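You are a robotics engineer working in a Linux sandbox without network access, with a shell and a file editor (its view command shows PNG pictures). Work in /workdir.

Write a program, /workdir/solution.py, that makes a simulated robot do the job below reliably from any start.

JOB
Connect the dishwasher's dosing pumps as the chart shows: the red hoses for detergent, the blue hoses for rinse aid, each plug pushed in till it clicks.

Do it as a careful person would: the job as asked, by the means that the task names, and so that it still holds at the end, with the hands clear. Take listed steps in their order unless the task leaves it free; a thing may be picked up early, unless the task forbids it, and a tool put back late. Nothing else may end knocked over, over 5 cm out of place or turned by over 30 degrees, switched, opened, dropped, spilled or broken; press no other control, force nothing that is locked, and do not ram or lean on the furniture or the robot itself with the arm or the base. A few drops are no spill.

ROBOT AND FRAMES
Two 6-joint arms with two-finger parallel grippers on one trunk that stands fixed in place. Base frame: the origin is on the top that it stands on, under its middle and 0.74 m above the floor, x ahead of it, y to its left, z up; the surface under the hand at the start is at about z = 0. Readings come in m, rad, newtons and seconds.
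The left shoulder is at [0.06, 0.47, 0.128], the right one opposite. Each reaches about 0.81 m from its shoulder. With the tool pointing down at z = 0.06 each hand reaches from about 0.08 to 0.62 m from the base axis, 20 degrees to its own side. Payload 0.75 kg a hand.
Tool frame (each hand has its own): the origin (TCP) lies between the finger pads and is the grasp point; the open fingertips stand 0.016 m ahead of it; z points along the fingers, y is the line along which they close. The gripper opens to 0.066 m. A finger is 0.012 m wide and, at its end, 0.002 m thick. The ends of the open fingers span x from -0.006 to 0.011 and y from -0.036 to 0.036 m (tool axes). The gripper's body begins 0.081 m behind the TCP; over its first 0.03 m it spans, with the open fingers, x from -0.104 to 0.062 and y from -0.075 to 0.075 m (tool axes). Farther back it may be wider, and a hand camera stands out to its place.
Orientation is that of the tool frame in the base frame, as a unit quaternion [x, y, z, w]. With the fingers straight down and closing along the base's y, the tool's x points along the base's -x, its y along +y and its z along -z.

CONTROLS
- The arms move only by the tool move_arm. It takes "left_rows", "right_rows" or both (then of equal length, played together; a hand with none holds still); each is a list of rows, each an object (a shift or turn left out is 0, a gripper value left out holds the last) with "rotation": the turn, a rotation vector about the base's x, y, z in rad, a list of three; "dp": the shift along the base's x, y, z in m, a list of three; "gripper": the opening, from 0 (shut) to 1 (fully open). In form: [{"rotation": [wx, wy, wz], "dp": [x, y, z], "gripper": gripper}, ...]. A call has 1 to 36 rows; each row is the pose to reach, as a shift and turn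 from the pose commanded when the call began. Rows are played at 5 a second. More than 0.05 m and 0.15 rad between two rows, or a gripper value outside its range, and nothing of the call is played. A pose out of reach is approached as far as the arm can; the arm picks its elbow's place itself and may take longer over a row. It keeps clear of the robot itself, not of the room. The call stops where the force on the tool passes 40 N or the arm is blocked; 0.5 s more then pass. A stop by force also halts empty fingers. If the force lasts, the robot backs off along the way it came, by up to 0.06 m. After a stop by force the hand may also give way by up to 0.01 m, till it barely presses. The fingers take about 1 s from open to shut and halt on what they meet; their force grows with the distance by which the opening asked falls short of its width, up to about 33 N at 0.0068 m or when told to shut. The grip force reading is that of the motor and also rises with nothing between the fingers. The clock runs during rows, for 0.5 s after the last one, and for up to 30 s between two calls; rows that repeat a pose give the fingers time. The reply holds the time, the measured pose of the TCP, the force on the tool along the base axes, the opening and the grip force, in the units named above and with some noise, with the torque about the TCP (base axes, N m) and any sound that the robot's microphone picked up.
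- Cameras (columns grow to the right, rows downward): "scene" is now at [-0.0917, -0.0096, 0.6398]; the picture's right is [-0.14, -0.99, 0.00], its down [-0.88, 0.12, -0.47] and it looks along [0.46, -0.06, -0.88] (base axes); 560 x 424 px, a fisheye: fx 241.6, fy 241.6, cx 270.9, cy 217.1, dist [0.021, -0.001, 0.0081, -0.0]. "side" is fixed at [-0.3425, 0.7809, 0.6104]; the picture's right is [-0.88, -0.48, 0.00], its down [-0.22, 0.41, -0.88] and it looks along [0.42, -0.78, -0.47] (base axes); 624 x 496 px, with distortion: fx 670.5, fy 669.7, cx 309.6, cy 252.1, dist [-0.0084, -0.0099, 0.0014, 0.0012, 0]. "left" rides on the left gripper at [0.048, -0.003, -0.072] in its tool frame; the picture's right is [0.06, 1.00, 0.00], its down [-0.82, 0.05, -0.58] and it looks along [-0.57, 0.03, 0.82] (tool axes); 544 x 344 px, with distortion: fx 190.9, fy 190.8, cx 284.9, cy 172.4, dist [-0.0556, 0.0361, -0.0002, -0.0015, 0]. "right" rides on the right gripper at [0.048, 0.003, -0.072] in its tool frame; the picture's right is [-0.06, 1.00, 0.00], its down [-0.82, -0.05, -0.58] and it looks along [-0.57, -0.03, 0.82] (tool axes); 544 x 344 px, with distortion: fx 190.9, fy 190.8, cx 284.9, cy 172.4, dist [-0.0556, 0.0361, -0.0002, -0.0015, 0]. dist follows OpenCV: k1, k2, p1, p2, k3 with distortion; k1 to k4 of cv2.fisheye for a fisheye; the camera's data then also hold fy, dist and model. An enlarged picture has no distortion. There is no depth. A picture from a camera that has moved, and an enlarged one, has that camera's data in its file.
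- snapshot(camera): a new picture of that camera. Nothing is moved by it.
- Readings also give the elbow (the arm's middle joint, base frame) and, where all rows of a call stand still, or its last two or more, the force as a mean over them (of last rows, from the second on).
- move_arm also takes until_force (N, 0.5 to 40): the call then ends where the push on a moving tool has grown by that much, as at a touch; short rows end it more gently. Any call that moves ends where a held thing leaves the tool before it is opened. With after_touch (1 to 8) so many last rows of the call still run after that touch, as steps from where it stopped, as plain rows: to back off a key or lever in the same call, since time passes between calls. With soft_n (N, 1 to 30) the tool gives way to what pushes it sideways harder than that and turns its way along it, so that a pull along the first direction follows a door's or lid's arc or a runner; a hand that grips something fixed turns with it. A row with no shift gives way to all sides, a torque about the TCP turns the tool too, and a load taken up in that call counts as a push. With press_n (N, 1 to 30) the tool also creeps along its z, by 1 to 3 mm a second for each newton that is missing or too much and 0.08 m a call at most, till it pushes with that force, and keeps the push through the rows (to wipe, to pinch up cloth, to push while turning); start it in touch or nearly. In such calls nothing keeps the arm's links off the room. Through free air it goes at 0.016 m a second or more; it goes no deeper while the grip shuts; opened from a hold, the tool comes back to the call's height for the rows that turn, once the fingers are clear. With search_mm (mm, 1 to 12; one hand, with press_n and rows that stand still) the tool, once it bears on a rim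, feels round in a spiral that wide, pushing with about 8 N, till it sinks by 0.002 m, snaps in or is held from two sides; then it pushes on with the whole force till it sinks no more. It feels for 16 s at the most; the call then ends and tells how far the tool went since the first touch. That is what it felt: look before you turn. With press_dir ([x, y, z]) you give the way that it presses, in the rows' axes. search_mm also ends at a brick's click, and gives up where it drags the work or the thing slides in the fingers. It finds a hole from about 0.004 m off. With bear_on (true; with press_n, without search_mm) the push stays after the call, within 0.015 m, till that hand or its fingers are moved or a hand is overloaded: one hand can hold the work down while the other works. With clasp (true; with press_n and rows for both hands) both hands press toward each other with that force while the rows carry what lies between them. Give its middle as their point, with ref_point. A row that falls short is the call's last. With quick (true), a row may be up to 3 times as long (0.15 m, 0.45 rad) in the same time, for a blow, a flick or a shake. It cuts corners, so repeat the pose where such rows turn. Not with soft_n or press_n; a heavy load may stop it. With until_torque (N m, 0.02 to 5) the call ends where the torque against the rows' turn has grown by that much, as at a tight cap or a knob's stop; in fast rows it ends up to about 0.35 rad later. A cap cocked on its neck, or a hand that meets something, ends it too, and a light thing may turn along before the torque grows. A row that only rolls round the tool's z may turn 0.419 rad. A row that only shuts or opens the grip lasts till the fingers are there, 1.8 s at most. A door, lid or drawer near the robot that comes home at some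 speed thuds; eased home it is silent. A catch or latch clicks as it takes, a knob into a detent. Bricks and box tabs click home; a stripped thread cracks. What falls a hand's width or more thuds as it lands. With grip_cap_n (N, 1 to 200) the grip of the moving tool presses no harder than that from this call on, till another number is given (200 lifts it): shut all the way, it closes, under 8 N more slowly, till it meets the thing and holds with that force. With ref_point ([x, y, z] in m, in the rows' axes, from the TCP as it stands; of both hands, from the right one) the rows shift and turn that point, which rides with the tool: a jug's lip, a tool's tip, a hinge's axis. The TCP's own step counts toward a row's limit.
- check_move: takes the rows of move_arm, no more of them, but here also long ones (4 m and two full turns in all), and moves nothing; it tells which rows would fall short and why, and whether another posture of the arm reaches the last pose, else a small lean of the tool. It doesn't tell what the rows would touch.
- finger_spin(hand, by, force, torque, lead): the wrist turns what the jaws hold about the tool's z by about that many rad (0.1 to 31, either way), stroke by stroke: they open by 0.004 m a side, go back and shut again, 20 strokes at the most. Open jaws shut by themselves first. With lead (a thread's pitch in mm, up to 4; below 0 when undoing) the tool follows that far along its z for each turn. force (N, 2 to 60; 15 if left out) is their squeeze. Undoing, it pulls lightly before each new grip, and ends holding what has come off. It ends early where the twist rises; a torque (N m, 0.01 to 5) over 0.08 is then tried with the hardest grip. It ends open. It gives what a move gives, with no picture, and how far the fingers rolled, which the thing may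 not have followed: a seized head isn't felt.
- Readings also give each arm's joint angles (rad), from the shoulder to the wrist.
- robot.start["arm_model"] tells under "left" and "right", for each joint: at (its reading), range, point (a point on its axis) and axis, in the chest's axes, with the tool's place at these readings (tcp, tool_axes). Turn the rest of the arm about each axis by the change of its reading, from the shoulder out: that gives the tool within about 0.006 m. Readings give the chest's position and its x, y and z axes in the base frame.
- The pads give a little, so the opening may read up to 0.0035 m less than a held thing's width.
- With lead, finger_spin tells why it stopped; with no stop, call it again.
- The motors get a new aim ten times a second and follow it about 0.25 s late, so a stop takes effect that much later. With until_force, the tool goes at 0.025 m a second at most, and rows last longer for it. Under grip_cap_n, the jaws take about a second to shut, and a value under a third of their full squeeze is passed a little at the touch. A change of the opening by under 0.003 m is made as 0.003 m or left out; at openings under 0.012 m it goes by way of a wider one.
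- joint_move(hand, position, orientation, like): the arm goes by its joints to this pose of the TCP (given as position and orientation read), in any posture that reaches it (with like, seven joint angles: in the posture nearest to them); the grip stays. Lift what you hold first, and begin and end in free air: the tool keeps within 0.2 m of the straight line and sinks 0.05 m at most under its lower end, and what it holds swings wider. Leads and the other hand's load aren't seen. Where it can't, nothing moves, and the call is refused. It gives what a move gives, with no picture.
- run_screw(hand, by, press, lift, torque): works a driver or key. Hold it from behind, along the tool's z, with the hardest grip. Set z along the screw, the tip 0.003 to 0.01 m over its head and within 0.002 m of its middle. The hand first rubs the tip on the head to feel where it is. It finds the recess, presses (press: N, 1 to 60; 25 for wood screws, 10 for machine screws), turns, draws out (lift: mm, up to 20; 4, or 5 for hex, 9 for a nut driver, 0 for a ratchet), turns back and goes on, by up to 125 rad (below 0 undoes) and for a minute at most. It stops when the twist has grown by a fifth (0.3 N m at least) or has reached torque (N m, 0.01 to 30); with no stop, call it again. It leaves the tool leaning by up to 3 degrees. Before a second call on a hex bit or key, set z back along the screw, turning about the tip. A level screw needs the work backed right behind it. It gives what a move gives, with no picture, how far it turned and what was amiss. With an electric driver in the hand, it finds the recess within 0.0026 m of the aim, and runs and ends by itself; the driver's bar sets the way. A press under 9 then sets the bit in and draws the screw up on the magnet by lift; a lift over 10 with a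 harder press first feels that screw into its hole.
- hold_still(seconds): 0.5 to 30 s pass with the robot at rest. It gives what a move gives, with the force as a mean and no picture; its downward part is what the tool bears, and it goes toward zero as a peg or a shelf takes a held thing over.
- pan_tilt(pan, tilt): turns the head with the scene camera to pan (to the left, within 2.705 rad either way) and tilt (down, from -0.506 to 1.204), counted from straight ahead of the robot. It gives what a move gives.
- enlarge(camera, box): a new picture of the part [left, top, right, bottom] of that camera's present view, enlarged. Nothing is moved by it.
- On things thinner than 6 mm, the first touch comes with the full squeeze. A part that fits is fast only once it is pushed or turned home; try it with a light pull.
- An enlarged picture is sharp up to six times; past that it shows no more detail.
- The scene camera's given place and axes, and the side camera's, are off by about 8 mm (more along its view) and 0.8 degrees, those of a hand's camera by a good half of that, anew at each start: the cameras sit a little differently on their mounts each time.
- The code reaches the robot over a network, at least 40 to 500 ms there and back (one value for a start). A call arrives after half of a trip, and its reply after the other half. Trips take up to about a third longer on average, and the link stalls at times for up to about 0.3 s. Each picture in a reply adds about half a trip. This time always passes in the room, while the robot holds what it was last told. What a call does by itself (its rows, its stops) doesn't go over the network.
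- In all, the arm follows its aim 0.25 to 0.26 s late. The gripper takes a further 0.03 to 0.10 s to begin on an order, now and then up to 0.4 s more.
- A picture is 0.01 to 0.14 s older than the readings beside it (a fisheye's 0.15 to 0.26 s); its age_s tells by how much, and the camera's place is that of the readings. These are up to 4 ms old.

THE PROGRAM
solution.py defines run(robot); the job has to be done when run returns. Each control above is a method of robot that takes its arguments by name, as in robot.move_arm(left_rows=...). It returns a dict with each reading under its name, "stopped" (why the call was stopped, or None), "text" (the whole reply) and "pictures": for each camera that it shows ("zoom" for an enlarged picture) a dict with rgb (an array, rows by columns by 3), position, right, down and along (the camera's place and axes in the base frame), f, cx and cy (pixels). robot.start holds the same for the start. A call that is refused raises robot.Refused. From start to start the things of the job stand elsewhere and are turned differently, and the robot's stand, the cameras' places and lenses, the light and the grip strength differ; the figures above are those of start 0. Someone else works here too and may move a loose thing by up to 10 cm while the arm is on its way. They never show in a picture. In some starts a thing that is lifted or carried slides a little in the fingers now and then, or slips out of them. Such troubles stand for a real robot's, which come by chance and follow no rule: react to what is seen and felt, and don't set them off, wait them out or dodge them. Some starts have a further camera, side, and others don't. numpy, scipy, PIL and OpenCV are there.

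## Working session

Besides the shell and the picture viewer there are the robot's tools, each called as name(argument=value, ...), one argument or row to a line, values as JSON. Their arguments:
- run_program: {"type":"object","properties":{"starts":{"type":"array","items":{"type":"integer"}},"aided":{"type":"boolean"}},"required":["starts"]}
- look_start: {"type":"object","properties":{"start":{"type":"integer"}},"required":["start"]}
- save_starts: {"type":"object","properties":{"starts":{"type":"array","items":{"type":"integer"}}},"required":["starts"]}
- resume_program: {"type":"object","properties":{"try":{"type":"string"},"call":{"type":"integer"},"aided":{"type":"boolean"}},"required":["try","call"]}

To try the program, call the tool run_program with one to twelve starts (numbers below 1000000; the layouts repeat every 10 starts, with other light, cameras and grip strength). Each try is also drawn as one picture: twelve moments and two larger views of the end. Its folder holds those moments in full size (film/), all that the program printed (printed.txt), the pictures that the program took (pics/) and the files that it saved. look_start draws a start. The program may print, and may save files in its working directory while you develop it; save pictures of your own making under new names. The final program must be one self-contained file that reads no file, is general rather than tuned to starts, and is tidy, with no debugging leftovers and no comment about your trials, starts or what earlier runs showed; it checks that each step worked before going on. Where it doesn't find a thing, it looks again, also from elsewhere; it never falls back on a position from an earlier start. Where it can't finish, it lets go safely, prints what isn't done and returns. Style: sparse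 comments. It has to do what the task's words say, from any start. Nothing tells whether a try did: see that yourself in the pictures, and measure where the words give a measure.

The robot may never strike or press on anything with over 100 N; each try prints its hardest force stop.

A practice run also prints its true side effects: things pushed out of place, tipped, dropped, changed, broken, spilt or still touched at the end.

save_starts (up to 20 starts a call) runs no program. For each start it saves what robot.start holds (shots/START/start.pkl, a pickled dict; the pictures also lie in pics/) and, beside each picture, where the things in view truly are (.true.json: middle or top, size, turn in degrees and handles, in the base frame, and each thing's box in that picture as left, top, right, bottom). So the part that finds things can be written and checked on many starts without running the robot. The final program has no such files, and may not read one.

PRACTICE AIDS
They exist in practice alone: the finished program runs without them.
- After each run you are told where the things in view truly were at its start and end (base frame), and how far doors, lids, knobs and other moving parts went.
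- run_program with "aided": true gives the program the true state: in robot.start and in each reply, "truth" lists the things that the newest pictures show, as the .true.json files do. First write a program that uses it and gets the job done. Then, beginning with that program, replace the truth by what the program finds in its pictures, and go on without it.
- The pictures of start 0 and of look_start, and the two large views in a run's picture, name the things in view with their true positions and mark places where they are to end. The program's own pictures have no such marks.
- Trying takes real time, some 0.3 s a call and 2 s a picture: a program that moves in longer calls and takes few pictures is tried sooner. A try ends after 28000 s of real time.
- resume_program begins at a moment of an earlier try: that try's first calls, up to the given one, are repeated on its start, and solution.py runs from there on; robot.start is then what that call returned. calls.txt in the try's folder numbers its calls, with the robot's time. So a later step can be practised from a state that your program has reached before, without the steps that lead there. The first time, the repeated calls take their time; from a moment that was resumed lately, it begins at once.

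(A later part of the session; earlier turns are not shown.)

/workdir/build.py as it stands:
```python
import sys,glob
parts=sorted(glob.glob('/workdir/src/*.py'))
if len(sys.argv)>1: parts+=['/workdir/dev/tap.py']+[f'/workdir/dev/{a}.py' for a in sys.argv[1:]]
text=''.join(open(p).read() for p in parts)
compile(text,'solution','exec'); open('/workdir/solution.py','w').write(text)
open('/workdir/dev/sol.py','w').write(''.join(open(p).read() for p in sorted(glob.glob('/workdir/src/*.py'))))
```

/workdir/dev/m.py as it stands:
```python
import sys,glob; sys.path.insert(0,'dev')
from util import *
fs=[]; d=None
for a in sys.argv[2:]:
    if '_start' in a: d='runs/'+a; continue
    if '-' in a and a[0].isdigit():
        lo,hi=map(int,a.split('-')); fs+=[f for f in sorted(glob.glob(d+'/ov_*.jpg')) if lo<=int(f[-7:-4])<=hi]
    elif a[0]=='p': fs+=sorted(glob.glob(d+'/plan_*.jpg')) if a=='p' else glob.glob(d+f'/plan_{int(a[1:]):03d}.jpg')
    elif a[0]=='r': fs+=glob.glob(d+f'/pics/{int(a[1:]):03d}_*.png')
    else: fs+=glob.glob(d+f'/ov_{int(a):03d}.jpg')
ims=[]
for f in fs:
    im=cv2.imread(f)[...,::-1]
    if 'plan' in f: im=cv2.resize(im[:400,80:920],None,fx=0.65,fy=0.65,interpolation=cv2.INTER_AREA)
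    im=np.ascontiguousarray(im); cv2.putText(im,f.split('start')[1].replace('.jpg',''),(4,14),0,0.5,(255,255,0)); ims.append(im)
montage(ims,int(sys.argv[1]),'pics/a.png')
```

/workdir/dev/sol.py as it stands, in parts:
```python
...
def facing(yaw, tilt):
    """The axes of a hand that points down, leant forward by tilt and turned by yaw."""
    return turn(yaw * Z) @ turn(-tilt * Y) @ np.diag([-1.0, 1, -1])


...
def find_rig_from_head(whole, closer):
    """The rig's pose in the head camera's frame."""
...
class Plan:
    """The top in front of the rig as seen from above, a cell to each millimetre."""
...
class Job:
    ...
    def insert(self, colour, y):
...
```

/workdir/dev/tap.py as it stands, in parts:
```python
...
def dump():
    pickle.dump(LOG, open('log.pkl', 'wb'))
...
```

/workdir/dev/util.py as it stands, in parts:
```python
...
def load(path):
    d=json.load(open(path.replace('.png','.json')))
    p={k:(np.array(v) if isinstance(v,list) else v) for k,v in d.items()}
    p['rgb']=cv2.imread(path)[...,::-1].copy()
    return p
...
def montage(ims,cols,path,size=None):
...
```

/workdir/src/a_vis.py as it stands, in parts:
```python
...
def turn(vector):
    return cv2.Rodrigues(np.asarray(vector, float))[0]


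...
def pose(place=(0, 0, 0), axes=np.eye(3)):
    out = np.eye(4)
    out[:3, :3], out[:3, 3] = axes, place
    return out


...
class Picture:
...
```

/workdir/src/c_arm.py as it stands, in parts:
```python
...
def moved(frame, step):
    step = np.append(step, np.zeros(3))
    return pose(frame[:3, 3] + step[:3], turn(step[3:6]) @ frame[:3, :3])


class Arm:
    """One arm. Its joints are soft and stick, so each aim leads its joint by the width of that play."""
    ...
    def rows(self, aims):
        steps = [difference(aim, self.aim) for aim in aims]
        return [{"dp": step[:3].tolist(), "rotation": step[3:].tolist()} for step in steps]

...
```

View /workdir/pics/a.png

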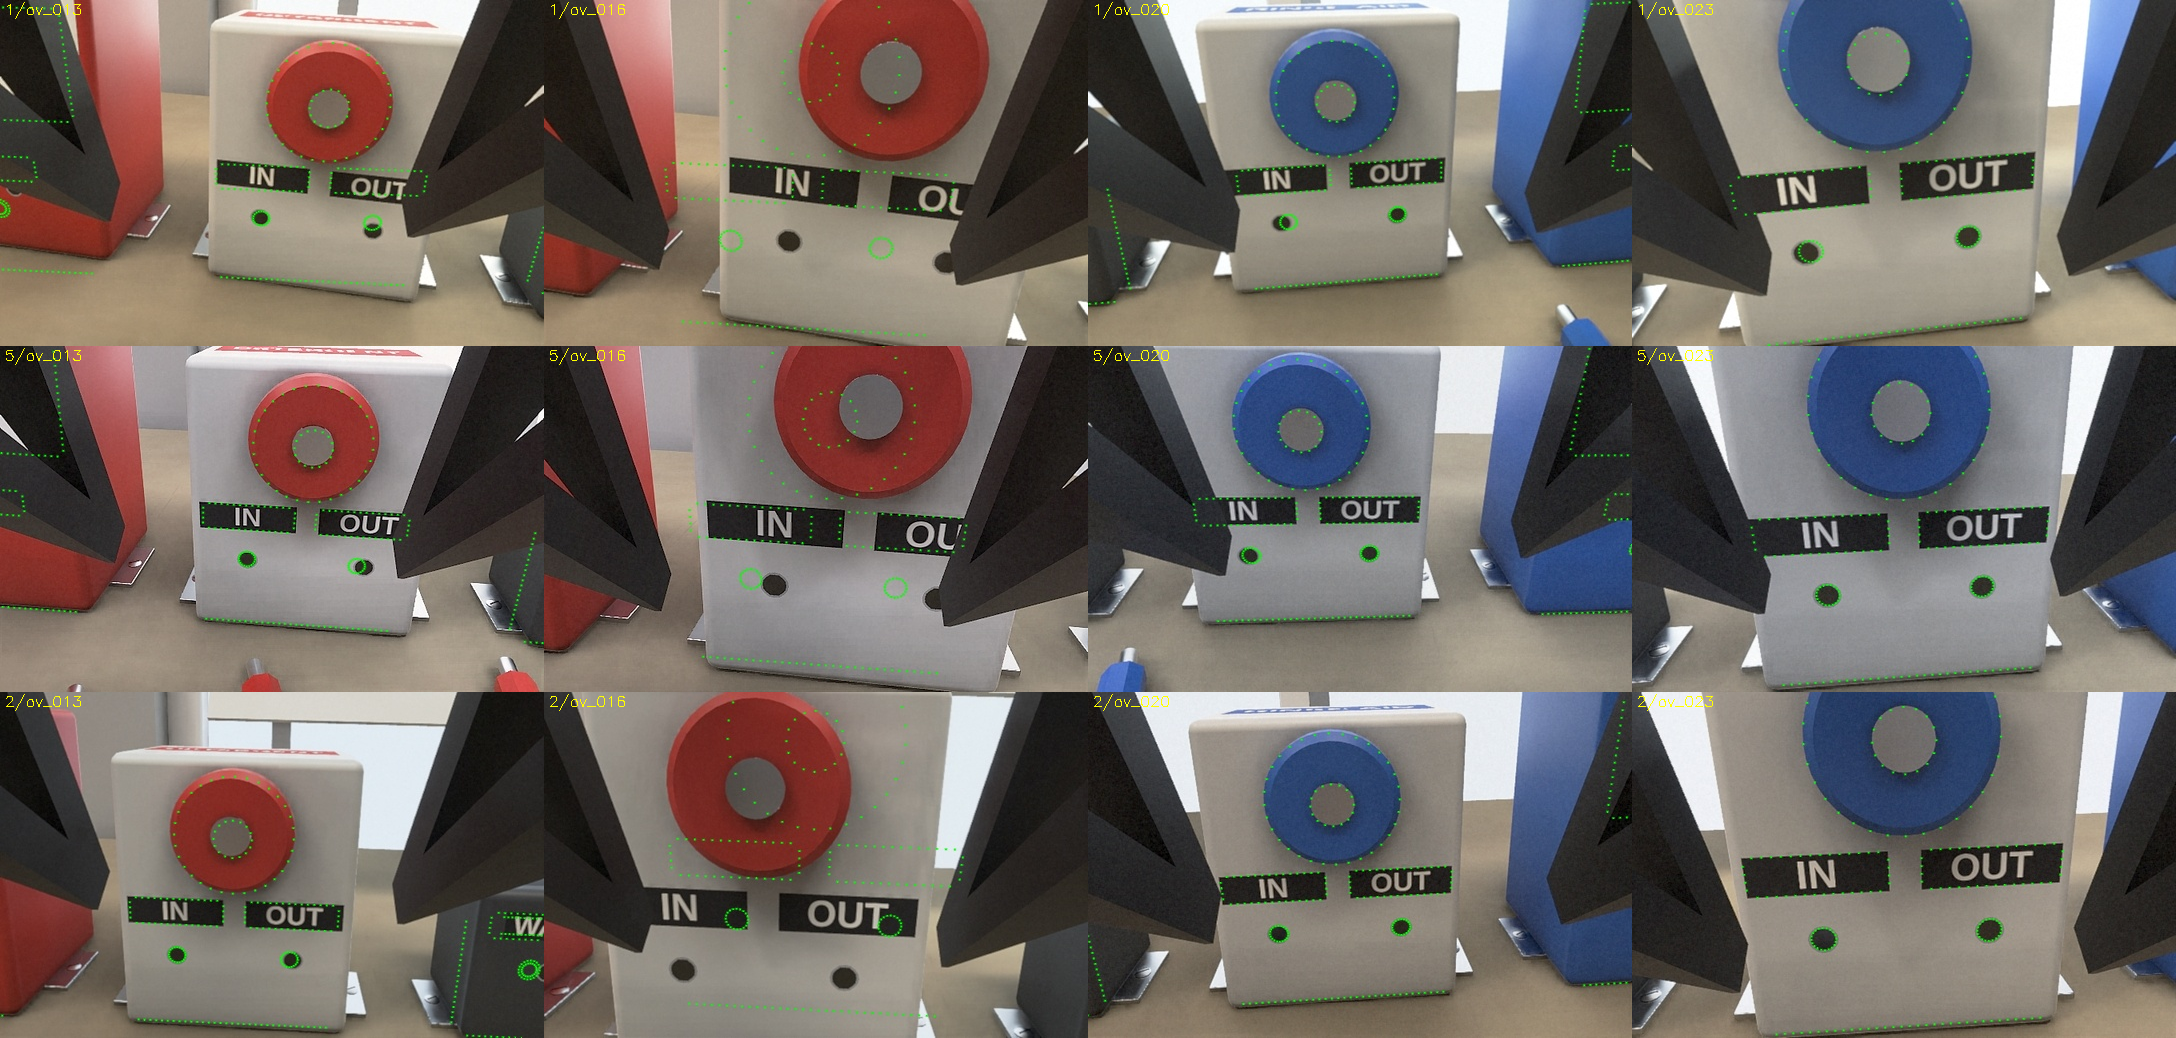

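```bash
cd /workdir && cat dev/util.py dev/s2.py; ls runs/015_start1/pics | head -30; cat runs/015_start1/pics/012_left.json; echo; python3 - <<'E'
import pickle
L=pickle.load(open('runs/015_start0/log.pkl','rb'))
for i in (28,30,31,33,34):
    print(i,L[i][0],L[i][2].get('text','')[:600].replace('\n',' | '))
E
sed -n 24,40p runs/015_start0/dbg.txt | cut -c1-200
```

```text
import json, cv2, numpy as np
def load(path):
    d=json.load(open(path.replace('.png','.json')))
    p={k:(np.array(v) if isinstance(v,list) else v) for k,v in d.items()}
    p['rgb']=cv2.imread(path)[...,::-1].copy()
    return p
def ray(p,uv):
    uv=np.atleast_2d(np.array(uv,float))
    x=(uv[:,0]-p['cx'])/p['f']; y=(uv[:,1]-p['cy'])/p.get('fy',p['f'])
    return x[:,None]*p['right']+y[:,None]*p['down']+p['along']
def hit(p,uv,axis,val):
    d=ray(p,uv); t=(val-p['position'][axis])/d[:,axis]
    return p['position']+t[:,None]*d
def montage(ims,cols,path,size=None):
    if size: ims=[cv2.resize(i,size,interpolation=cv2.INTER_AREA) for i in ims]
    h=max(i.shape[0] for i in ims); w=max(i.shape[1] for i in ims)
    rows=-(-len(ims)//cols); M=np.zeros((rows*h,cols*w,3),np.uint8)
    for k,i in enumerate(ims):
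        if i.ndim==2: i=np.dstack([i]*3)
        M[k//cols*h:k//cols*h+i.shape[0],k%cols*w:k%cols*w+i.shape[1]]=i
    cv2.imwrite(path,M[...,::-1])
import sys,pickle,glob,time,json; sys.path.insert(0,'dev')
from sol import *
from util import load,montage
np.set_printoptions(precision=1,suppress=True,linewidth=200)
def draw(plan,plugs,courses):
    im=np.ascontiguousarray(plan.rgb.astype('u1')); px=lambda p:np.round(1000*(np.asarray(p)[...,:2]-plan.CORNER)[...,::-1]).astype(np.int32)
    for c in courses: cv2.polylines(im,[px(c)],False,(255,255,0),1)
    for p in plugs: cv2.arrowedLine(im,tuple(px(apply(p,-0.024*X))),tuple(px(apply(p,0.024*X))),(0,255,0),1)
    return im[::-1,::-1]
if __name__=='__main__':
  ims=[]
  for d in sorted(glob.glob('runs/014_start*')):
    s=int(d.split('start')[1]); whole=Picture(load(sorted(glob.glob(d+'/pics/*_scene.png'))[-1])); ps=[Picture(load(f)) for f in sorted(glob.glob(d+'/pics/*_zoom.png'))[:2]]
    t0=time.time(); fit=find_rig_from_head(whole,ps); rig=whole.camera@fit.view; t1=time.time(); plan=Plan(ps,fit.view); P=[];C=[]
    print(s,rig[:3,3]*1000,np.degrees(turn_vector(rig[:3,:3])),round(fit.share,2))
    T=np.array([t['centre'][:2] for t in json.load(open(f'shots/{s%10}/pics/000_scene.true.json'))['things'] if 'plug' in t['name']])
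    for c in COLOURS:
        f=plan.plugs(c,6); pl=[p for _,p in f[:4]]; P+=pl
        tr=plan.trace(c,pl[0],pl[1:]); k=int(np.argmin([t[0] for t in tr])); rest=[p for i,p in enumerate(pl[1:]) if i!=k]; t2=plan.trace(c,rest[0],rest[1:])
        C+=[tr[k][1],t2[0][1]]
        print('  ',c,[round(float(a),2) for a,_ in f],[round(float(t[0])) for t in tr+t2],len(tr[k][1])*5-5,len(t2[0][1])*5-5)
    A=np.array([p[:2,3] for p in P])+[0.245 if s%10==6 else 0.3,0.02]; e=np.array([T[np.linalg.norm(T-a,axis=1).argmin()]-a for a in A])*1000; print('   err',e.mean(0),e.std(0),round(t1-t0,1),round(time.time()-t1,1))
    ims.append(draw(plan,P,C)[:,100:900])
  montage([ims[i] for i in (2,3,5,7,8,4)],2,'pics/a.png')
000_left.json
000_left.png
000_right.json
000_right.png
000_scene.json
000_scene.png
000_side.json
000_side.png
005_scene.json
005_scene.png
006_zoom.json
006_zoom.png
007_zoom.json
007_zoom.png
008_left.json
008_left.png
009_zoom.json
009_zoom.png
010_right.json
010_right.png
011_zoom.json
011_zoom.png
014_left.json
014_left.png
015_zoom.json
015_zoom.png
017_left.json
017_left.png
018_zoom.json
018_zoom.png

28 move_arm t: 39.1 | left_position: [0.1877, 0.34, 0.0482] | left_orientation: [-0.142, 0.943, 0.037, 0.299] | left_wrist_force: [-1.1, -1.0, 7.3] | left_torque: [0.33, -0.07, 0.27] | left_width: 0.03 | left_finger_force: 0.0 | left_joint angles: [1.464, -0.335, 0.0, 2.726, -0.733, 1.009, 2.246] | left_elbow: [0.0551, 0.5122, 0.4312] | right_position: [0.197, -0.464, 0.3126] | right_orientation: [-0.008, 0.983, 0.008, 0.181] | right_wrist_force: [0.1, 2.3, -3.5] | right_torque: [-0.05, -0.18, -0.07] | right_width: 0.0661 | right_finger_force: 0.0 | right_joint angles: [0.035, -0.908, 0.0, 1.995, 0.005, 1.689, 0.019] | right_elbow: [-0.
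30 move_arm t: 40.1 | left_position: [0.1874, 0.3392, 0.0378] | left_orientation: [-0.128, 0.944, 0.036, 0.303] | left_wrist_force: [1.4, -1.2, 6.8] | left_torque: [0.29, -0.13, 0.29] | left_width: 0.03 | left_finger_force: 0.0 | left_joint angles: [1.477, -0.293, 0.0, 2.749, -0.775, 0.962, 2.29] | left_elbow: [0.0571, 0.4989, 0.4319] | left hand out of reach, approached as far as the arm can: row 1 (row 1: the arm would meet the robot's body; short by 0.013 m and 0.035 rad) | right_position: [0.197, -0.464, 0.3127] | right_orientation: [-0.008, 0.983, 0.008, 0.182] | right_wrist_force: [0.3, 1.5, -2.7] | right_torque: [-0.06, -0.
31 move_arm t: 40.9 | left_position: [0.1874, 0.3392, 0.0375] | left_orientation: [-0.128, 0.943, 0.037, 0.304] | left_wrist_force: [0.9, -0.4, 7.1] | left_torque: [0.28, -0.08, 0.24] | left_width: 0.03 | left_finger_force: 0.0 | left_joint angles: [1.477, -0.291, 0.0, 2.749, -0.775, 0.96, 2.292] | left_elbow: [0.0571, 0.4989, 0.4319] | left hand out of reach, approached as far as the arm can: row 1 (row 1: the arm would meet the robot's body; short by 0.014 m and 0.035 rad) | right_position: [0.197, -0.464, 0.3128] | right_orientation: [-0.008, 0.983, 0.008, 0.182] | right_wrist_force: [0.7, 1.8, -2.8] | right_torque: [-0.03, -0.
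33 move_arm t: 42.5 | left_position: [0.1873, 0.3396, 0.0373] | left_orientation: [-0.127, 0.944, 0.037, 0.304] | left_wrist_force: [0.8, -0.1, 6.5] | left_torque: [0.28, -0.11, 0.24] | left_width: 0.03 | left_finger_force: 0.1 | left_joint angles: [1.477, -0.291, 0.0, 2.751, -0.775, 0.96, 2.292] | left_elbow: [0.0571, 0.4989, 0.4319] | left hand out of reach, approached as far as the arm can: row 1 (row 1: the arm would meet the robot's body; short by 0.013 m and 0.035 rad) | right_position: [0.197, -0.464, 0.3129] | right_orientation: [-0.008, 0.983, 0.008, 0.182] | right_wrist_force: [0.7, 2.2, -1.5] | right_torque: [-0.01, -0.
34 move_arm t: 43.5 | left_position: [0.1875, 0.3399, 0.0371] | left_orientation: [-0.126, 0.944, 0.037, 0.304] | left_wrist_force: [0.1, 0.3, 5.9] | left_mean force: [0.65, -0.48, 6.64] | left_torque: [0.27, -0.09, 0.24] | left_width: 0.03 | left_finger_force: 0.0 | left_joint angles: [1.477, -0.291, 0.0, 2.751, -0.775, 0.96, 2.292] | left_elbow: [0.057, 0.4989, 0.433] | right_position: [0.197, -0.4641, 0.313] | right_orientation: [-0.008, 0.983, 0.008, 0.182] | right_wrist_force: [0.9, 1.6, -2.6] | right_mean force: [0.19, 1.77, -2.36] | right_torque: [-0.03, -0.12, -0.06] | right_width: 0.0661 | right_finger_force: 0.1 | right_joint an
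[28]  go left [-105.2  324.    49.2] miss [-1.   0.7  0.4] F [-1.1 -1.   7.3] True   
[29] plug [-96.9 325.7   8.7][-0.   0.  13.8]truth [0.201, 0.345, 0.007] 14.0 90 (share 0.88 n 117 sd [0.2 0.  0.2][0.5 0.4 0.1])
[33]  go left [-106.3  323.4   25.5] miss [-0.4  0.9 13.2] F [ 0.8 -0.1  6.5] False   
[33] PICK False
[35]  go left [-118.5  324.6   68.5] miss [ 0.1 -0.8  0.4] F [  2.9   0.6 -11.6] True   
[36]  go left [-102.8  447.3  300. ] miss [-0.2  0.8  1.7] F [ -4.7  -3.5 -11.3] True   
[38] plugs red [(1.0, '[-115.   80.]', -12), (0.98, '[-99. 150.]', -12), (0.98, '[-79. 257.]', 18), (0.96, '[-96. 327.]', 18)]
[38] plugs blue [(0.99, '[ -88. -380.]', -24), (0.98, '[ -57. -315.]', -24), (0.97, '[-53. -22.]', -6), (0.97, '[-48.  50.]', -6)]
[38] trace [2, 30, 331]
[38] trace [37, 9]
[38] trace [3]
[38] trace [3, 2841, 4985]
[38] trace [3082, 5151]
[38] trace [4]
[38] CHOOSE ('red', '[-96.  327.    7.4][ 0.  0. 18.]', 0.33)
[39]  go left [-105.2  324.    49.2] miss [ 1.9  1.9 -1.4] F [-0.3 -1.8  7.5] True   
[40] plug [-96.9 325.4   8.7][-0.1  0.  13.8]truth [0.201, 0.345, 0.007] 14.0 90 (share 0.87 n 116 sd [0.2 0.  0.2][0.5 0.4 0.1])cat: runs/015_start1/pics/012_left.json: No such file or directory
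```

```bash
cd /workdir && cat > dev/p1.py <<'E'

def run(robot):
    arm = Arm(robot, 'left')
    goals = [pose([0.187, 0.34, 0.025], facing(np.radians(14), np.radians(t))) for t in (20, 25, 30, 35, 40, 25)]
    r = robot.check_move(left_rows=arm.rows(goals))
    print({k: v for k, v in r.items() if k != 'pictures'})
    r = robot.check_move(left_rows=arm.rows(goals[:1]))
    print({k: v for k, v in r.items() if k != 'pictures'})
    print(robot.start['arm_model']['left'])
E
python3 build.py p1
```

```text
(no output)
```

run_program(
  starts=[0],
)

```text
start 0: the program ran to its end; ended at 0 s after 2 calls; force stops 0; side effects: none; picture: runs/016_start0/film.png
truly, at the start (base frame, m): red hose middle [0.1, 0.283, 0.004]; red hose plug middle [0.201, 0.345, 0.007], turned -76.0 degrees; red hose plug middle [0.219, 0.275, 0.007], turned -76.0 degrees; red hose middle [0.081, 0.16, 0.004]; red hose plug middle [0.199, 0.17, 0.007], turned -103.0 degrees; red hose plug middle [0.183, 0.1, 0.007], turned -103.0 degrees; blue hose middle [0.122, -0.278, 0.004]; blue hose plug middle [0.24, -0.293, 0.007], turned -115.0 degrees; blue hose plug middle [0.209, -0.359, 0.007], turned -115.0 degrees; blue hose middle [0.134, 0.043, 0.004]; blue hose plug middle [0.25, 0.07, 0.007], turned -94.0 degrees; blue hose plug middle [0.244, -0.001, 0.007], turned -94.0 degrees
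truly, at the end (base frame, m): red hose middle [0.1, 0.283, 0.004]; red hose plug middle [0.201, 0.345, 0.007], turned -76.0 degrees; red hose plug middle [0.219, 0.275, 0.007], turned -76.0 degrees; red hose middle [0.081, 0.16, 0.004]; red hose plug middle [0.199, 0.17, 0.007], turned -103.0 degrees; red hose plug middle [0.183, 0.1, 0.007], turned -103.0 degrees; blue hose middle [0.122, -0.278, 0.004]; blue hose plug middle [0.24, -0.293, 0.007], turned -115.0 degrees; blue hose plug middle [0.209, -0.359, 0.007], turned -115.0 degrees; blue hose middle [0.134, 0.043, 0.004]; blue hose plug middle [0.25, 0.07, 0.007], turned -94.0 degrees; blue hose plug middle [0.244, -0.001, 0.007], turned -94.0 degrees
{'stopped': None, 'text': "left hand would fall short: row 1, 2, 3, 4, 5, 6 (row 1: the arm would meet the robot's body; short by 0.012 m and 0.017 rad; no clear posture reaches the last pose from here; it does with the tool turned by [0.122, 0.227, 0.07] rad about the base axes)", 'left hand would fall short': "row 1, 2, 3, 4, 5, 6 (row 1: the arm would meet the robot's body; short by 0.012 m and 0.017 rad; no clear posture reaches the last pose from here; it does with the tool turned by [0.122, 0.227, 0.07] rad about the base axes)"}
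{'stopped': None, 'text': "left hand would fall short: row 1 (row 1: the arm would meet the robot's body; short by 0.012 m and 0.017 rad; no clear posture reaches the last pose from here; it does with the tool turned by [0.122, 0.227, 0.07] rad about the base axes)", 'left hand would fall short': "row 1 (row 1: the arm would meet the robot's body; short by 0.012 m and 0.017 rad; no clear posture reaches the last pose from here; it does with the tool turned by [0.122, 0.227, 0.07] rad about the base axes)"}
{'at': [0.87162, 0.11292, 0.0, 1.29591, -0.00017, 1.74411, 0.87022], 'range': [[-3.05433, 3.05433], [-1.81514, 1.22173], [0.0, 0.0], [0.03491, 3.10669], [-3.05433, 3.05433], [-1.8326, 2.19911], [-3.05433, 3.05433]], 'point': [[0.06, 0.47, -0.048], [0.06, 0.47, 0.0], [0.06, 0.47, 0.0], [0.1198, 0.3988, 0.2914], [0.2469, 0.2478, 0.3237], [0.3104, 0.1722, 0.3398], [0.3096, 0.1731, 0.2351]], 'axis': [[0.0, 0.0, -1.0], [0.7654, 0.6436, 0.0], [0.0, 0.0, 0.0], [0.7654, 0.6436, 0.0], [-0.6352, 0.7554, -0.1613], [0.7654, 0.6436, 0.0001], [0.0071, -0.0087, 0.9999]], 'slides': [False, False, False, False, False, False, False], 'tcp': [0.309, 0.174, 0.1401], 'tool_axes': [[-1.0, 0.0005, 0.0064], [0.0006, 1.0, 0.0087], [-0.0064, 0.0087, -0.9999]]}
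```

```bash
cd /workdir && cat > dev/p1.py <<'E'
import re
def run(robot):
    arm = Arm(robot, 'left'); out = {}
    xs = np.linspace(0.3, 0.06, 25)
    for z, yaws in ((0.018, (-40, -20, 0, 20, 40)), (0.05, (0,))):
      for tilt in (0, 15, 25, 35, 45):
        for yaw in yaws:
            for y in np.arange(0, 0.43, 0.035):
                goals = [pose([x, y, z], facing(np.radians(yaw), np.radians(tilt))) for x in xs]
                r = robot.check_move(left_rows=arm.rows([moved(goals[0], 0.1 * Z)] + goals))
                out[z, tilt, yaw, round(y, 3)] = r['text']
    pickle.dump(out, open('reach.pkl', 'wb')); print(set(t[:40] for t in out.values()))
E
python3 build.py p1
```

```text
(no output)
```

run_program(
  starts=[0],
)

```text
start 0: the program ran to its end; ended at 37 s after 390 calls; force stops 0; side effects: none; picture: runs/017_start0/film.png
truly, at the start (base frame, m): red hose middle [0.1, 0.283, 0.004]; red hose plug middle [0.201, 0.345, 0.007], turned -76.0 degrees; red hose plug middle [0.219, 0.275, 0.007], turned -76.0 degrees; red hose middle [0.081, 0.16, 0.004]; red hose plug middle [0.199, 0.17, 0.007], turned -103.0 degrees; red hose plug middle [0.183, 0.1, 0.007], turned -103.0 degrees; blue hose middle [0.122, -0.278, 0.004]; blue hose plug middle [0.24, -0.293, 0.007], turned -115.0 degrees; blue hose plug middle [0.209, -0.359, 0.007], turned -115.0 degrees; blue hose middle [0.134, 0.043, 0.004]; blue hose plug middle [0.25, 0.07, 0.007], turned -94.0 degrees; blue hose plug middle [0.244, -0.001, 0.007], turned -94.0 degrees
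truly, at the end (base frame, m): red hose middle [0.1, 0.283, 0.004]; red hose plug middle [0.201, 0.345, 0.007], turned -76.0 degrees; red hose plug middle [0.219, 0.275, 0.007], turned -76.0 degrees; red hose middle [0.081, 0.16, 0.004]; red hose plug middle [0.199, 0.17, 0.007], turned -103.0 degrees; red hose plug middle [0.183, 0.1, 0.007], turned -103.0 degrees; blue hose middle [0.122, -0.278, 0.004]; blue hose plug middle [0.24, -0.293, 0.007], turned -115.0 degrees; blue hose plug middle [0.209, -0.359, 0.007], turned -115.0 degrees; blue hose middle [0.134, 0.043, 0.004]; blue hose plug middle [0.25, 0.07, 0.007], turned -94.0 degrees; blue hose plug middle [0.244, -0.001, 0.007], turned -94.0 degrees
{'left hand would fall short: row 2, 9, 10', 'left hand would fall short: row 15, 16, ', 'left hand would fall short: row 7, 8, 9,', 'left hand would fall short: row 25, 26 (', 'left hand would fall short: row 5, 6, 7,', 'every row is in reach', 'left hand would fall short: row 8, 9, 10', 'left hand would fall short: row 14, 15, ', 'left hand would fall short: row 9, 10, 1', 'left hand would fall short: row 1, 2, 22', 'left hand would fall short: row 23, 24, ', 'left hand would fall short: row 1, 2, 24', 'left hand would fall short: row 2, 3, 4,', 'left hand would fall short: row 21, 22, ', 'left hand would fall short: row 12, 13, ', 'left hand would fall short: row 10, 11, ', 'left hand would fall short: row 22, 23, ', 'left hand would fall short: row 1, 26 (r', 'left hand would fall short: row 13, 14, ', 'left hand would fall short: row 6, 7, 8,', 'left hand would fall short: row 26 (row ', 'left hand would fall short: row 20, 21, ', 'left hand would fall short: row 19, 20, ', 'left hand would fall short: row 11, 12, ', 'left hand would fall short: row 17, 18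, ', 'left hand would fall short: row 2, 3 (ro', 'left hand would fall short: row 1, 21, 2', 'left hand would fall short: row 18, 19, ', 'left hand would fall short: row 16, 17, ', 'left hand would fall short: row 1, 2, 23', 'left hand would fall short: row 24, 25, ', 'left hand would fall short: row 1, 2, 3,', 'left hand would fall short: row 1, 22, 2', 'left hand would fall short: row 1, 2, 25', 'left hand would fall short: row 2, 5, 6,', 'left hand would fall short: row 25 (row ', 'left hand would fall short: row 2, 3, 5,'}
```

```bash
cd /workdir && cat > dev/p2.py <<'E'
import pickle,re,numpy as np
o=pickle.load(open('runs/017_start0/reach.pkl','rb'))
xs=np.r_[0.3,np.linspace(0.3,0.06,25)]
keys=sorted({k[:3] for k in o}); ys=sorted({k[3] for k in o})
print(' '*16,' '.join(f'{int(y*1000):4d}' for y in ys))
why=set()
for k in keys:
    row=[]
    for y in ys:
        t=o[k+(y,)]; m=re.search(r'row (\d+)',t)
        w=re.search(r'\(row \d+: ([^;]*)',t)
        if w: why.add(w.group(1))
        row.append('   -' if not m else f'{int(round(xs[int(m.group(1))-1]*1000)):4d}')
    print(f'{str(k):16s}',' '.join(row))
print(why)
E
python3 dev/p2.py
```

```text
                    0   35   70  105  140  175  210  245  280  315  350  385  420
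(0.018, 0, -40)   300   90   70    -    -    -    -    -    -  110  140  160  200
(0.018, 0, -20)   300   80   70    -    -    -    -    -    -  130  160  170  180
(0.018, 0, 0)     300   60   60    -    -    -    -    -    -  140  180  190  190
(0.018, 0, 20)    300   70    -    -    -    -    -    -    -  130  190  210  210
(0.018, 0, 40)    300   60    -    -    -    -    -    -    -  140  190  220  220
(0.018, 15, -40)   90  100   80    -    -    -    -    -    -  140  200  220  220
(0.018, 15, -20)  300   90   80    -    -    -    -    -    -  150  200  230  230
(0.018, 15, 0)    300  100   70    -    -    -    -    -    -  150  200  210  240
(0.018, 15, 20)   300  100   70    -    -    -    -    -    -  120  200  220  220
(0.018, 15, 40)   300  300   90    -    -    -    -    -    -  100  190  220  230
(0.018, 25, -40)  100  110   80    -    -    -    -    -   60  190  230  240  240
(0.018, 25, -20)  110  100   90    -    -    -    -    -   90  170  220  240  250
(0.018, 25, 0)    120  110   80    -    -    -    -    -    -  180  210  230  250
(0.018, 25, 20)   300  110   90    -    -    -    -    -    -  140  220  230  230
(0.018, 25, 40)   300  300  100    -    -    -    -    -    -  100  200  240  240
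(0.018, 35, -40)  120  120   80    -    -    -    -  300  300  230  230  240  250
(0.018, 35, -20)  110  110  100    -    -    -    -    -  120  190  300  300  260
(0.018, 35, 0)    130  110  100   70    -    -    -    -    -  200  220  240  260
(0.018, 35, 20)   120  130  100   60    -    -    -    -    -  150  230  240  240
(0.018, 35, 40)   300  300  110   80    -    -    -    -    -    -  210  250  260
(0.018, 45, -40)  140  120   80    -    -    -    -  300  300  230  240  250  270
(0.018, 45, -20)  140  130  110    -    -    -    -    -  170  210  240  300  260
(0.018, 45, 0)    160  140  110   80    -    -    -    -    -  220  240  250  270
(0.018, 45, 20)   160  150  140   80    -    -    -    -    -  150  240  260  260
(0.018, 45, 40)   300  140  130  130    -    -    -    -    -    -  210  250  270
(0.05, 0, 0)      300  300    -    -    -    -    -    -    -   90  170  180  180
(0.05, 15, 0)     300   60   60    -    -    -    -    -    -  110  180  190  190
(0.05, 25, 0)     300   70   70    -    -    -    -    -    -  140  190  200  210
(0.05, 35, 0)     130  110   80    -    -    -    -    -    -  160  210  220  250
(0.05, 45, 0)     150  130   90    -    -    -    -    -    -  170  210  240  260
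{'joint 4, 6 at its end (1 is at the shoulder)', 'the arm would meet the other arm', "the arm can't take that pose from this posture", "the arm would meet the robot's body"}
```

```bash
cd /workdir && python3 - <<'E'
import json
for s in range(10):
    T={}
    for cam in ('scene','side','left','right'):
        try: 
            for t in json.load(open(f'shots/{s}/pics/000_{cam}.true.json'))['things']:
                T[(t['name'],tuple(t['centre']))]=t
        except Exception as e: pass
    print(s,'  '.join(f"{k[0][0]}({int(k[1][0]*1000)},{int(k[1][1]*1000)},{int(t['yaw']+90)})" for k,t in sorted(T.items(),key=lambda kt:-kt[0][1][1]) if 'plug' in k[0]))
print(set(k[0] for k in T))
E
python3 - <<'E'
import sys,pickle,glob; sys.path.insert(0,'/workdir/dev')
import os; os.chdir('/workdir')
from s2 import *
ims=[]
for d in sorted(glob.glob('runs/014_start*')):
    s=int(d.split('start')[1]); whole=Picture(load(sorted(glob.glob(d+'/pics/*_scene.png'))[-1])); ps=[Picture(load(f)) for f in sorted(glob.glob(d+'/pics/*_zoom.png'))[:2]]
    fit=find_rig_from_head(whole,ps); plan=Plan(ps,fit.view); print(s,(whole.camera@fit.view)[:3,3]*1000)
    im=np.ascontiguousarray(plan.rgb.astype('u1')[::-1,::-1][0:420,50:950]); im=cv2.resize(im,None,fx=0.7,fy=0.7,interpolation=cv2.INTER_AREA); cv2.putText(im,str(s),(5,20),0,0.7,(255,255,0),2); ims.append(im)
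montage(ims,3,'pics/a.png')
E
```

```text
0 r(201,345,14)  r(219,275,14)  r(199,170,-13)  r(183,100,-13)  b(250,70,-4)  b(244,-1,-4)  b(240,-293,-25)  b(209,-359,-25)
1 r(184,352,17)  r(205,283,17)  r(197,154,1)  r(198,82,1)  b(171,-31,30)  b(207,-94,30)  b(242,-247,0)  b(243,-319,0)
2 r(91,282,11)  r(106,211,11)  r(160,104,-20)  r(135,36,-20)  b(216,-49,11)  b(230,-119,11)  b(159,-218,12)  b(174,-288,12)
3 r(168,278,-20)  r(143,210,-20)  r(215,162,-23)  r(187,95,-23)  b(252,-126,-30)  b(216,-188,-30)  b(159,-255,0)  b(159,-327,0)
4 r(124,274,-21)  r(98,207,-21)  r(214,67,-33)  r(175,7,-33)  b(254,-45,-11)  b(240,-116,-11)  b(173,-253,-2)  b(171,-324,-2)
5 r(225,274,17)  r(247,205,17)  r(260,105,-6)  r(252,33,-6)  b(249,-16,13)  b(254,-84,14)  b(158,-240,174)  b(143,-260,132)
6 r(81,336,35)  r(123,277,36)  r(143,164,16)  r(163,94,16)  b(134,-51,35)  b(175,-110,35)  b(156,-276,-4)  b(151,-348,-4)
7 r(208,377,28)  r(241,313,28)  r(269,118,-15)  r(251,49,-15)  b(230,-102,-21)  b(204,-169,-21)  b(175,-241,-2)  b(172,-313,-2)
8 r(221,333,28)  r(254,270,28)  r(257,172,11)  r(271,101,11)  b(183,-68,7)  b(191,-140,7)  b(216,-272,-12)  b(201,-342,-12)
9 r(67,284,28)  r(236,208,-16)  r(95,202,24)  r(216,139,-16)  b(236,-9,14)  b(254,-79,14)  b(187,-190,2)  b(189,-262,2)
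{'blue hose plug', 'blue hose', 'red hose plug', 'red hose'}
20 [296.9  26.7  19.6]
21 [286.8  30.9  11.3]
22 [302.5  13.5  -1.9]
23 [293.8  20.9  -7.4]
24 [301.3  42.2   9. ]
25 [309.9  23.3 -12.1]
28 [311.   18.8 -23.9]
29 [293.9  14.   11.1]
36 [257.4  27.2  10.6]
37 [293.4  20.8  10. ]
```

View /workdir/pics/a.png

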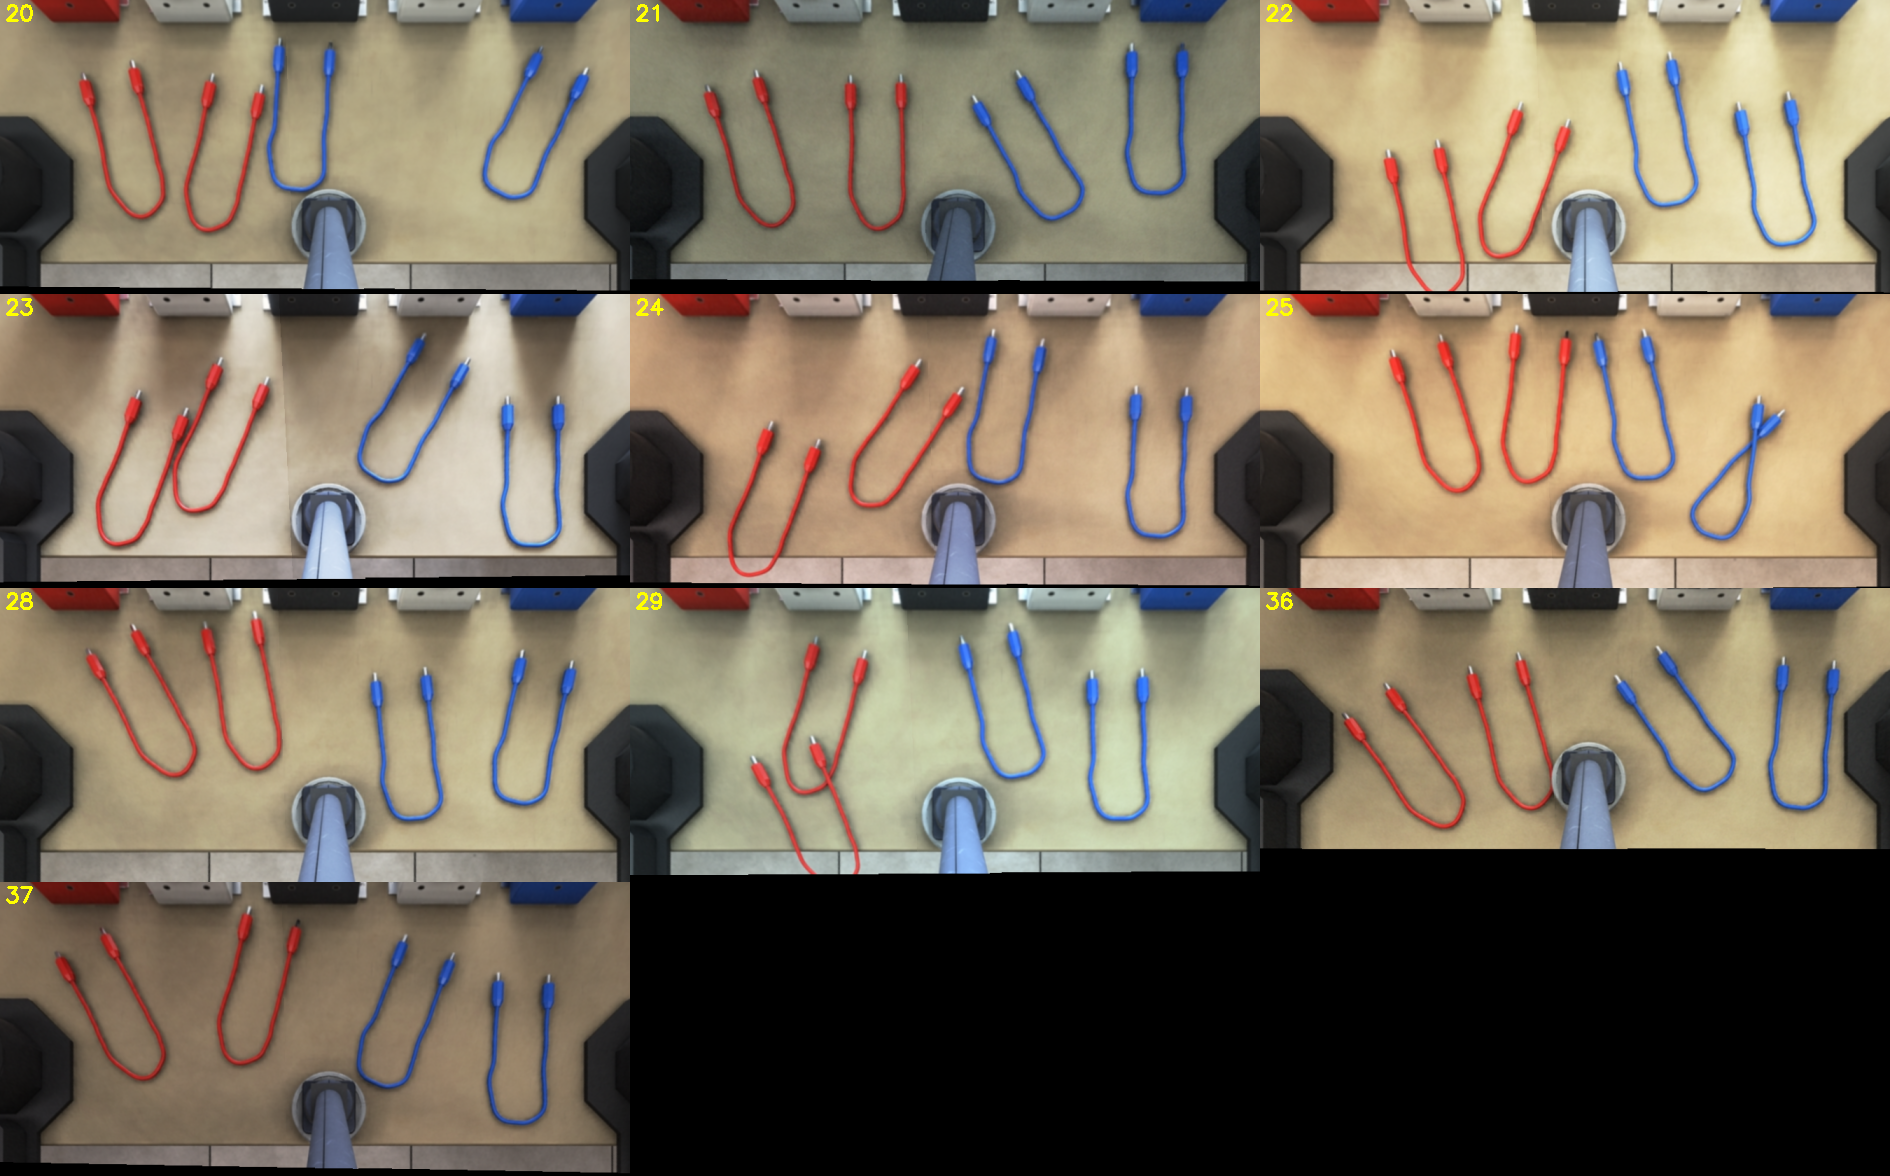

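```bash
cd /workdir && python3 dev/m.py 3 015_start2 p; grep -E "CHOOSE|PICK|PUSH|INSERT|snap" runs/015_start2/dbg.txt | cut -c1-150 | head -70
```

```text
[26] CHOOSE ('blue', '[-81.  -68.    7.4][ 0.  0. 12.]', -0.03)
[35] PICK True
[75] PUSH False
[80] INSERT False
[87] CHOOSE ('blue', '[-76.  -30.    7.4][0. 0. 0.]', -0.03)
[98] PICK True
[135]   press [15.9 -0.4  0.8] [-22.8  -6.1   2.1] snap 
[135] PUSH True
[136] INSERT True
[141] CHOOSE ('blue', '[ -49.  -146.     7.4][  0.   0. -24.]', -0.199)
[150] PICK True
[170]   press [16.1 -0.7  1. ] [-11.6   6.5  -5.2] snap 
[170] PUSH True
[171] INSERT True
[176] CHOOSE ('blue', '[-126.  -308.     7.4][ 0.  0. 12.]', -0.33)
[189] PICK True
[209]   press [13.7  0.1  2.4] [-18.1  -6.9  -4. ] snap 
[209] PUSH True
[210] INSERT True
[215] CHOOSE ('blue', '[ -95.  -191.     7.4][ 0.  0. 42.]', -0.145)
[224] PICK True
[247] INSERT False
[254] CHOOSE ('blue', '[ -72.  -153.     7.4][ 0.  0. 42.]', -0.145)
[260] PICK False
[265] CHOOSE ('blue', '[ -70.  -155.     7.4][ 0.  0. 42.]', -0.145)
[275] PICK False
[280] CHOOSE ('blue', '[ -70.  -154.     7.4][ 0.  0. 42.]', -0.145)
[291] PICK False
[296] CHOOSE ('blue', '[ -71.  -154.     7.4][ 0.  0. 42.]', -0.145)
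[307] PICK False
[312] CHOOSE ('blue', '[ -70.  -153.     7.4][ 0.  0. 42.]', -0.145)
[320] PICK False
[325] CHOOSE ('blue', '[ -70.  -155.     7.4][ 0.  0. 42.]', -0.145)
[334] PICK False
[339] CHOOSE ('blue', '[ -70.  -154.     7.4][ 0.  0. 42.]', -0.145)
[349] PICK True
[356] INSERT False
[363] CHOOSE ('blue', '[ -77.  -146.     7.4][ 0.  0. 48.]', -0.145)
[372] PICK True
[378] INSERT False
[385] CHOOSE ('blue', '[ -72.  -151.     7.4][ 0.  0. 42.]', -0.145)
[390] PICK False
```

View /workdir/pics/a.png

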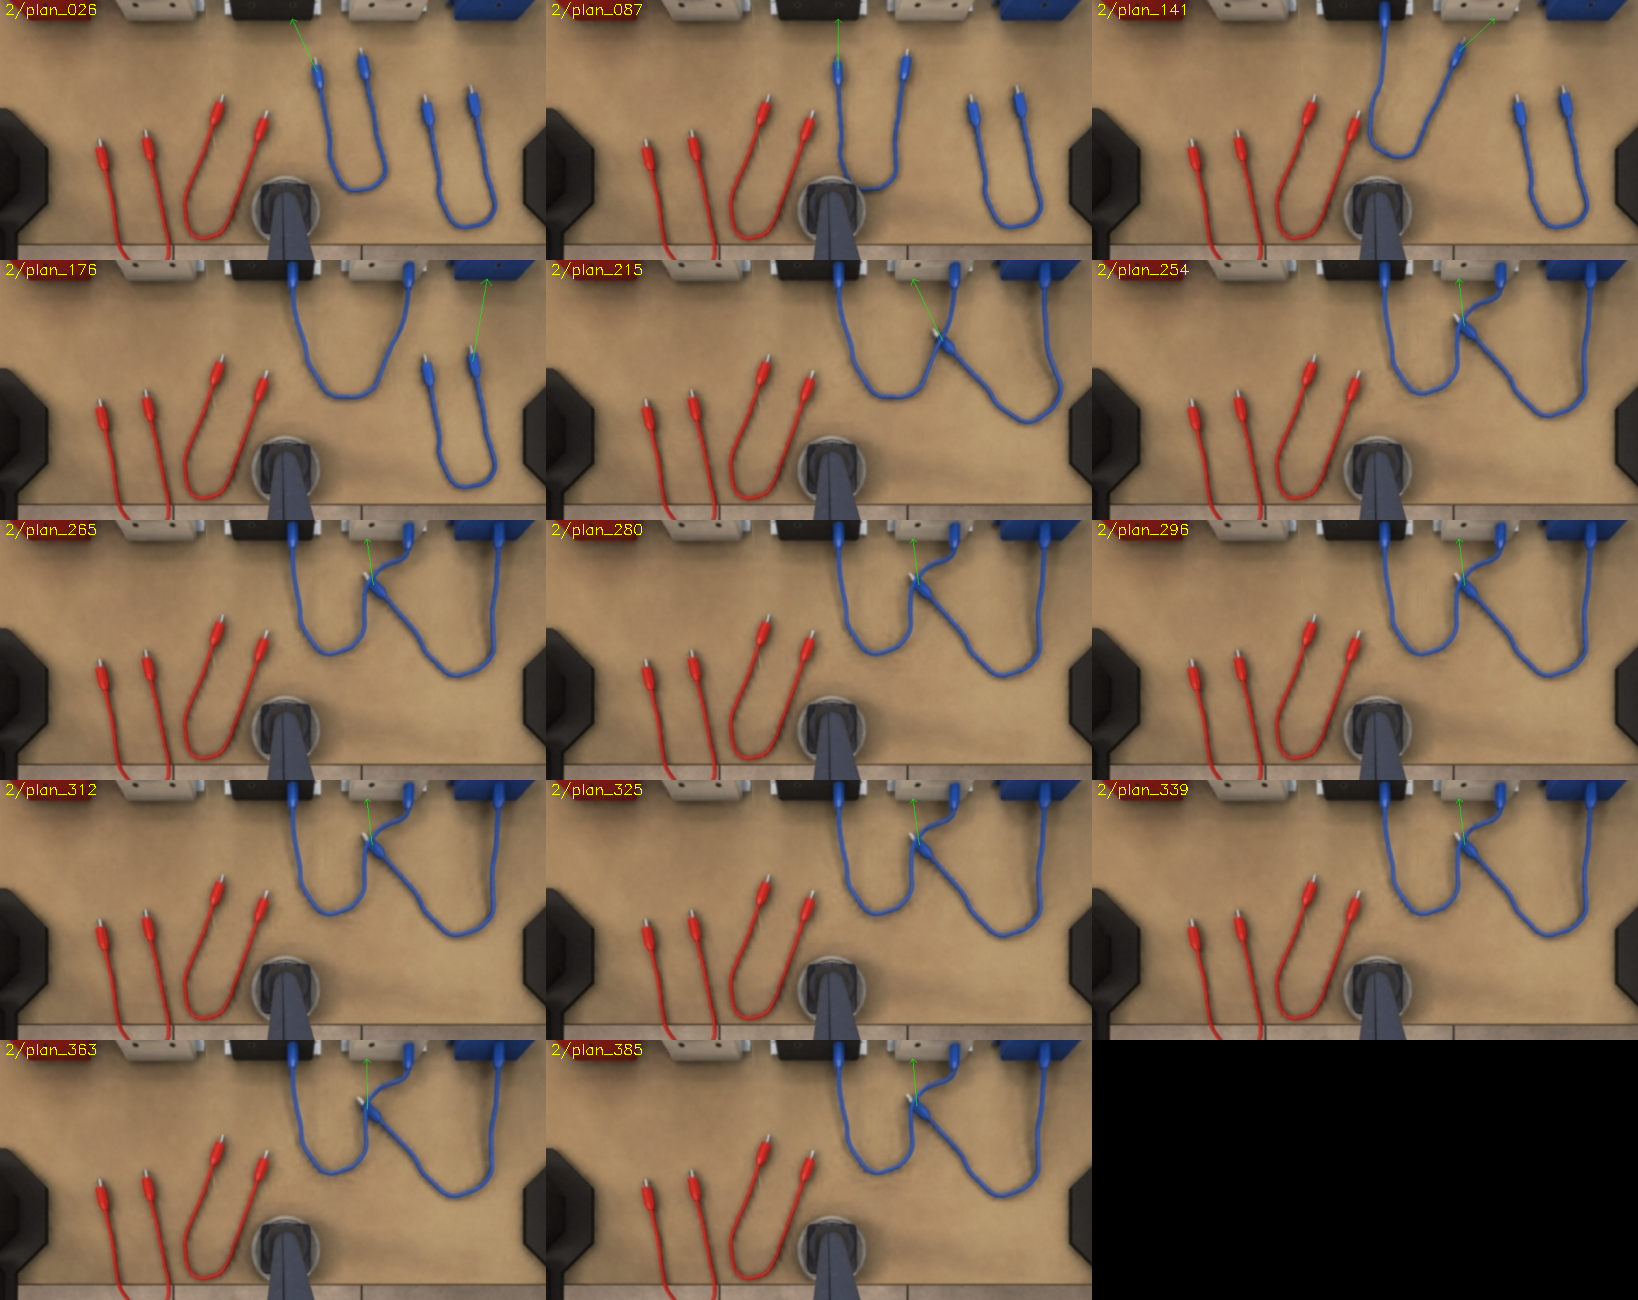

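```bash
cd /workdir && cat > dev/p1.py <<'E'
import re
def run(robot):
    arm = Arm(robot, 'left'); out = {}
    xs = np.linspace(0.3, 0.06, 25)
    for z, yaws, tilts in ((0.015, (0, 30), (-15, 10, 35)), (0.048, (0,), (30, 35, 45))):
      for tilt in tilts:
        for yaw in yaws:
          for roll in (0, 10, 20, 30):
            for y in np.arange(0.3, 0.43, 0.02):
                goals = [pose([x, y, z], turn(np.radians(yaw) * Z) @ turn(np.radians(roll) * X) @ facing(0, np.radians(tilt))) for x in xs]
                r = robot.check_move(left_rows=arm.rows([moved(goals[0], 0.1 * Z)] + goals))
                out[z, tilt, (yaw, roll), round(y, 3)] = r['text']
    pickle.dump(out, open('reach.pkl', 'wb'))
E
python3 build.py p1; sed -i 's/017_start0/018_start0/; s/:16s/:24s/; s/\*16/*24/' dev/p2.py
```

```text
(no output)
```

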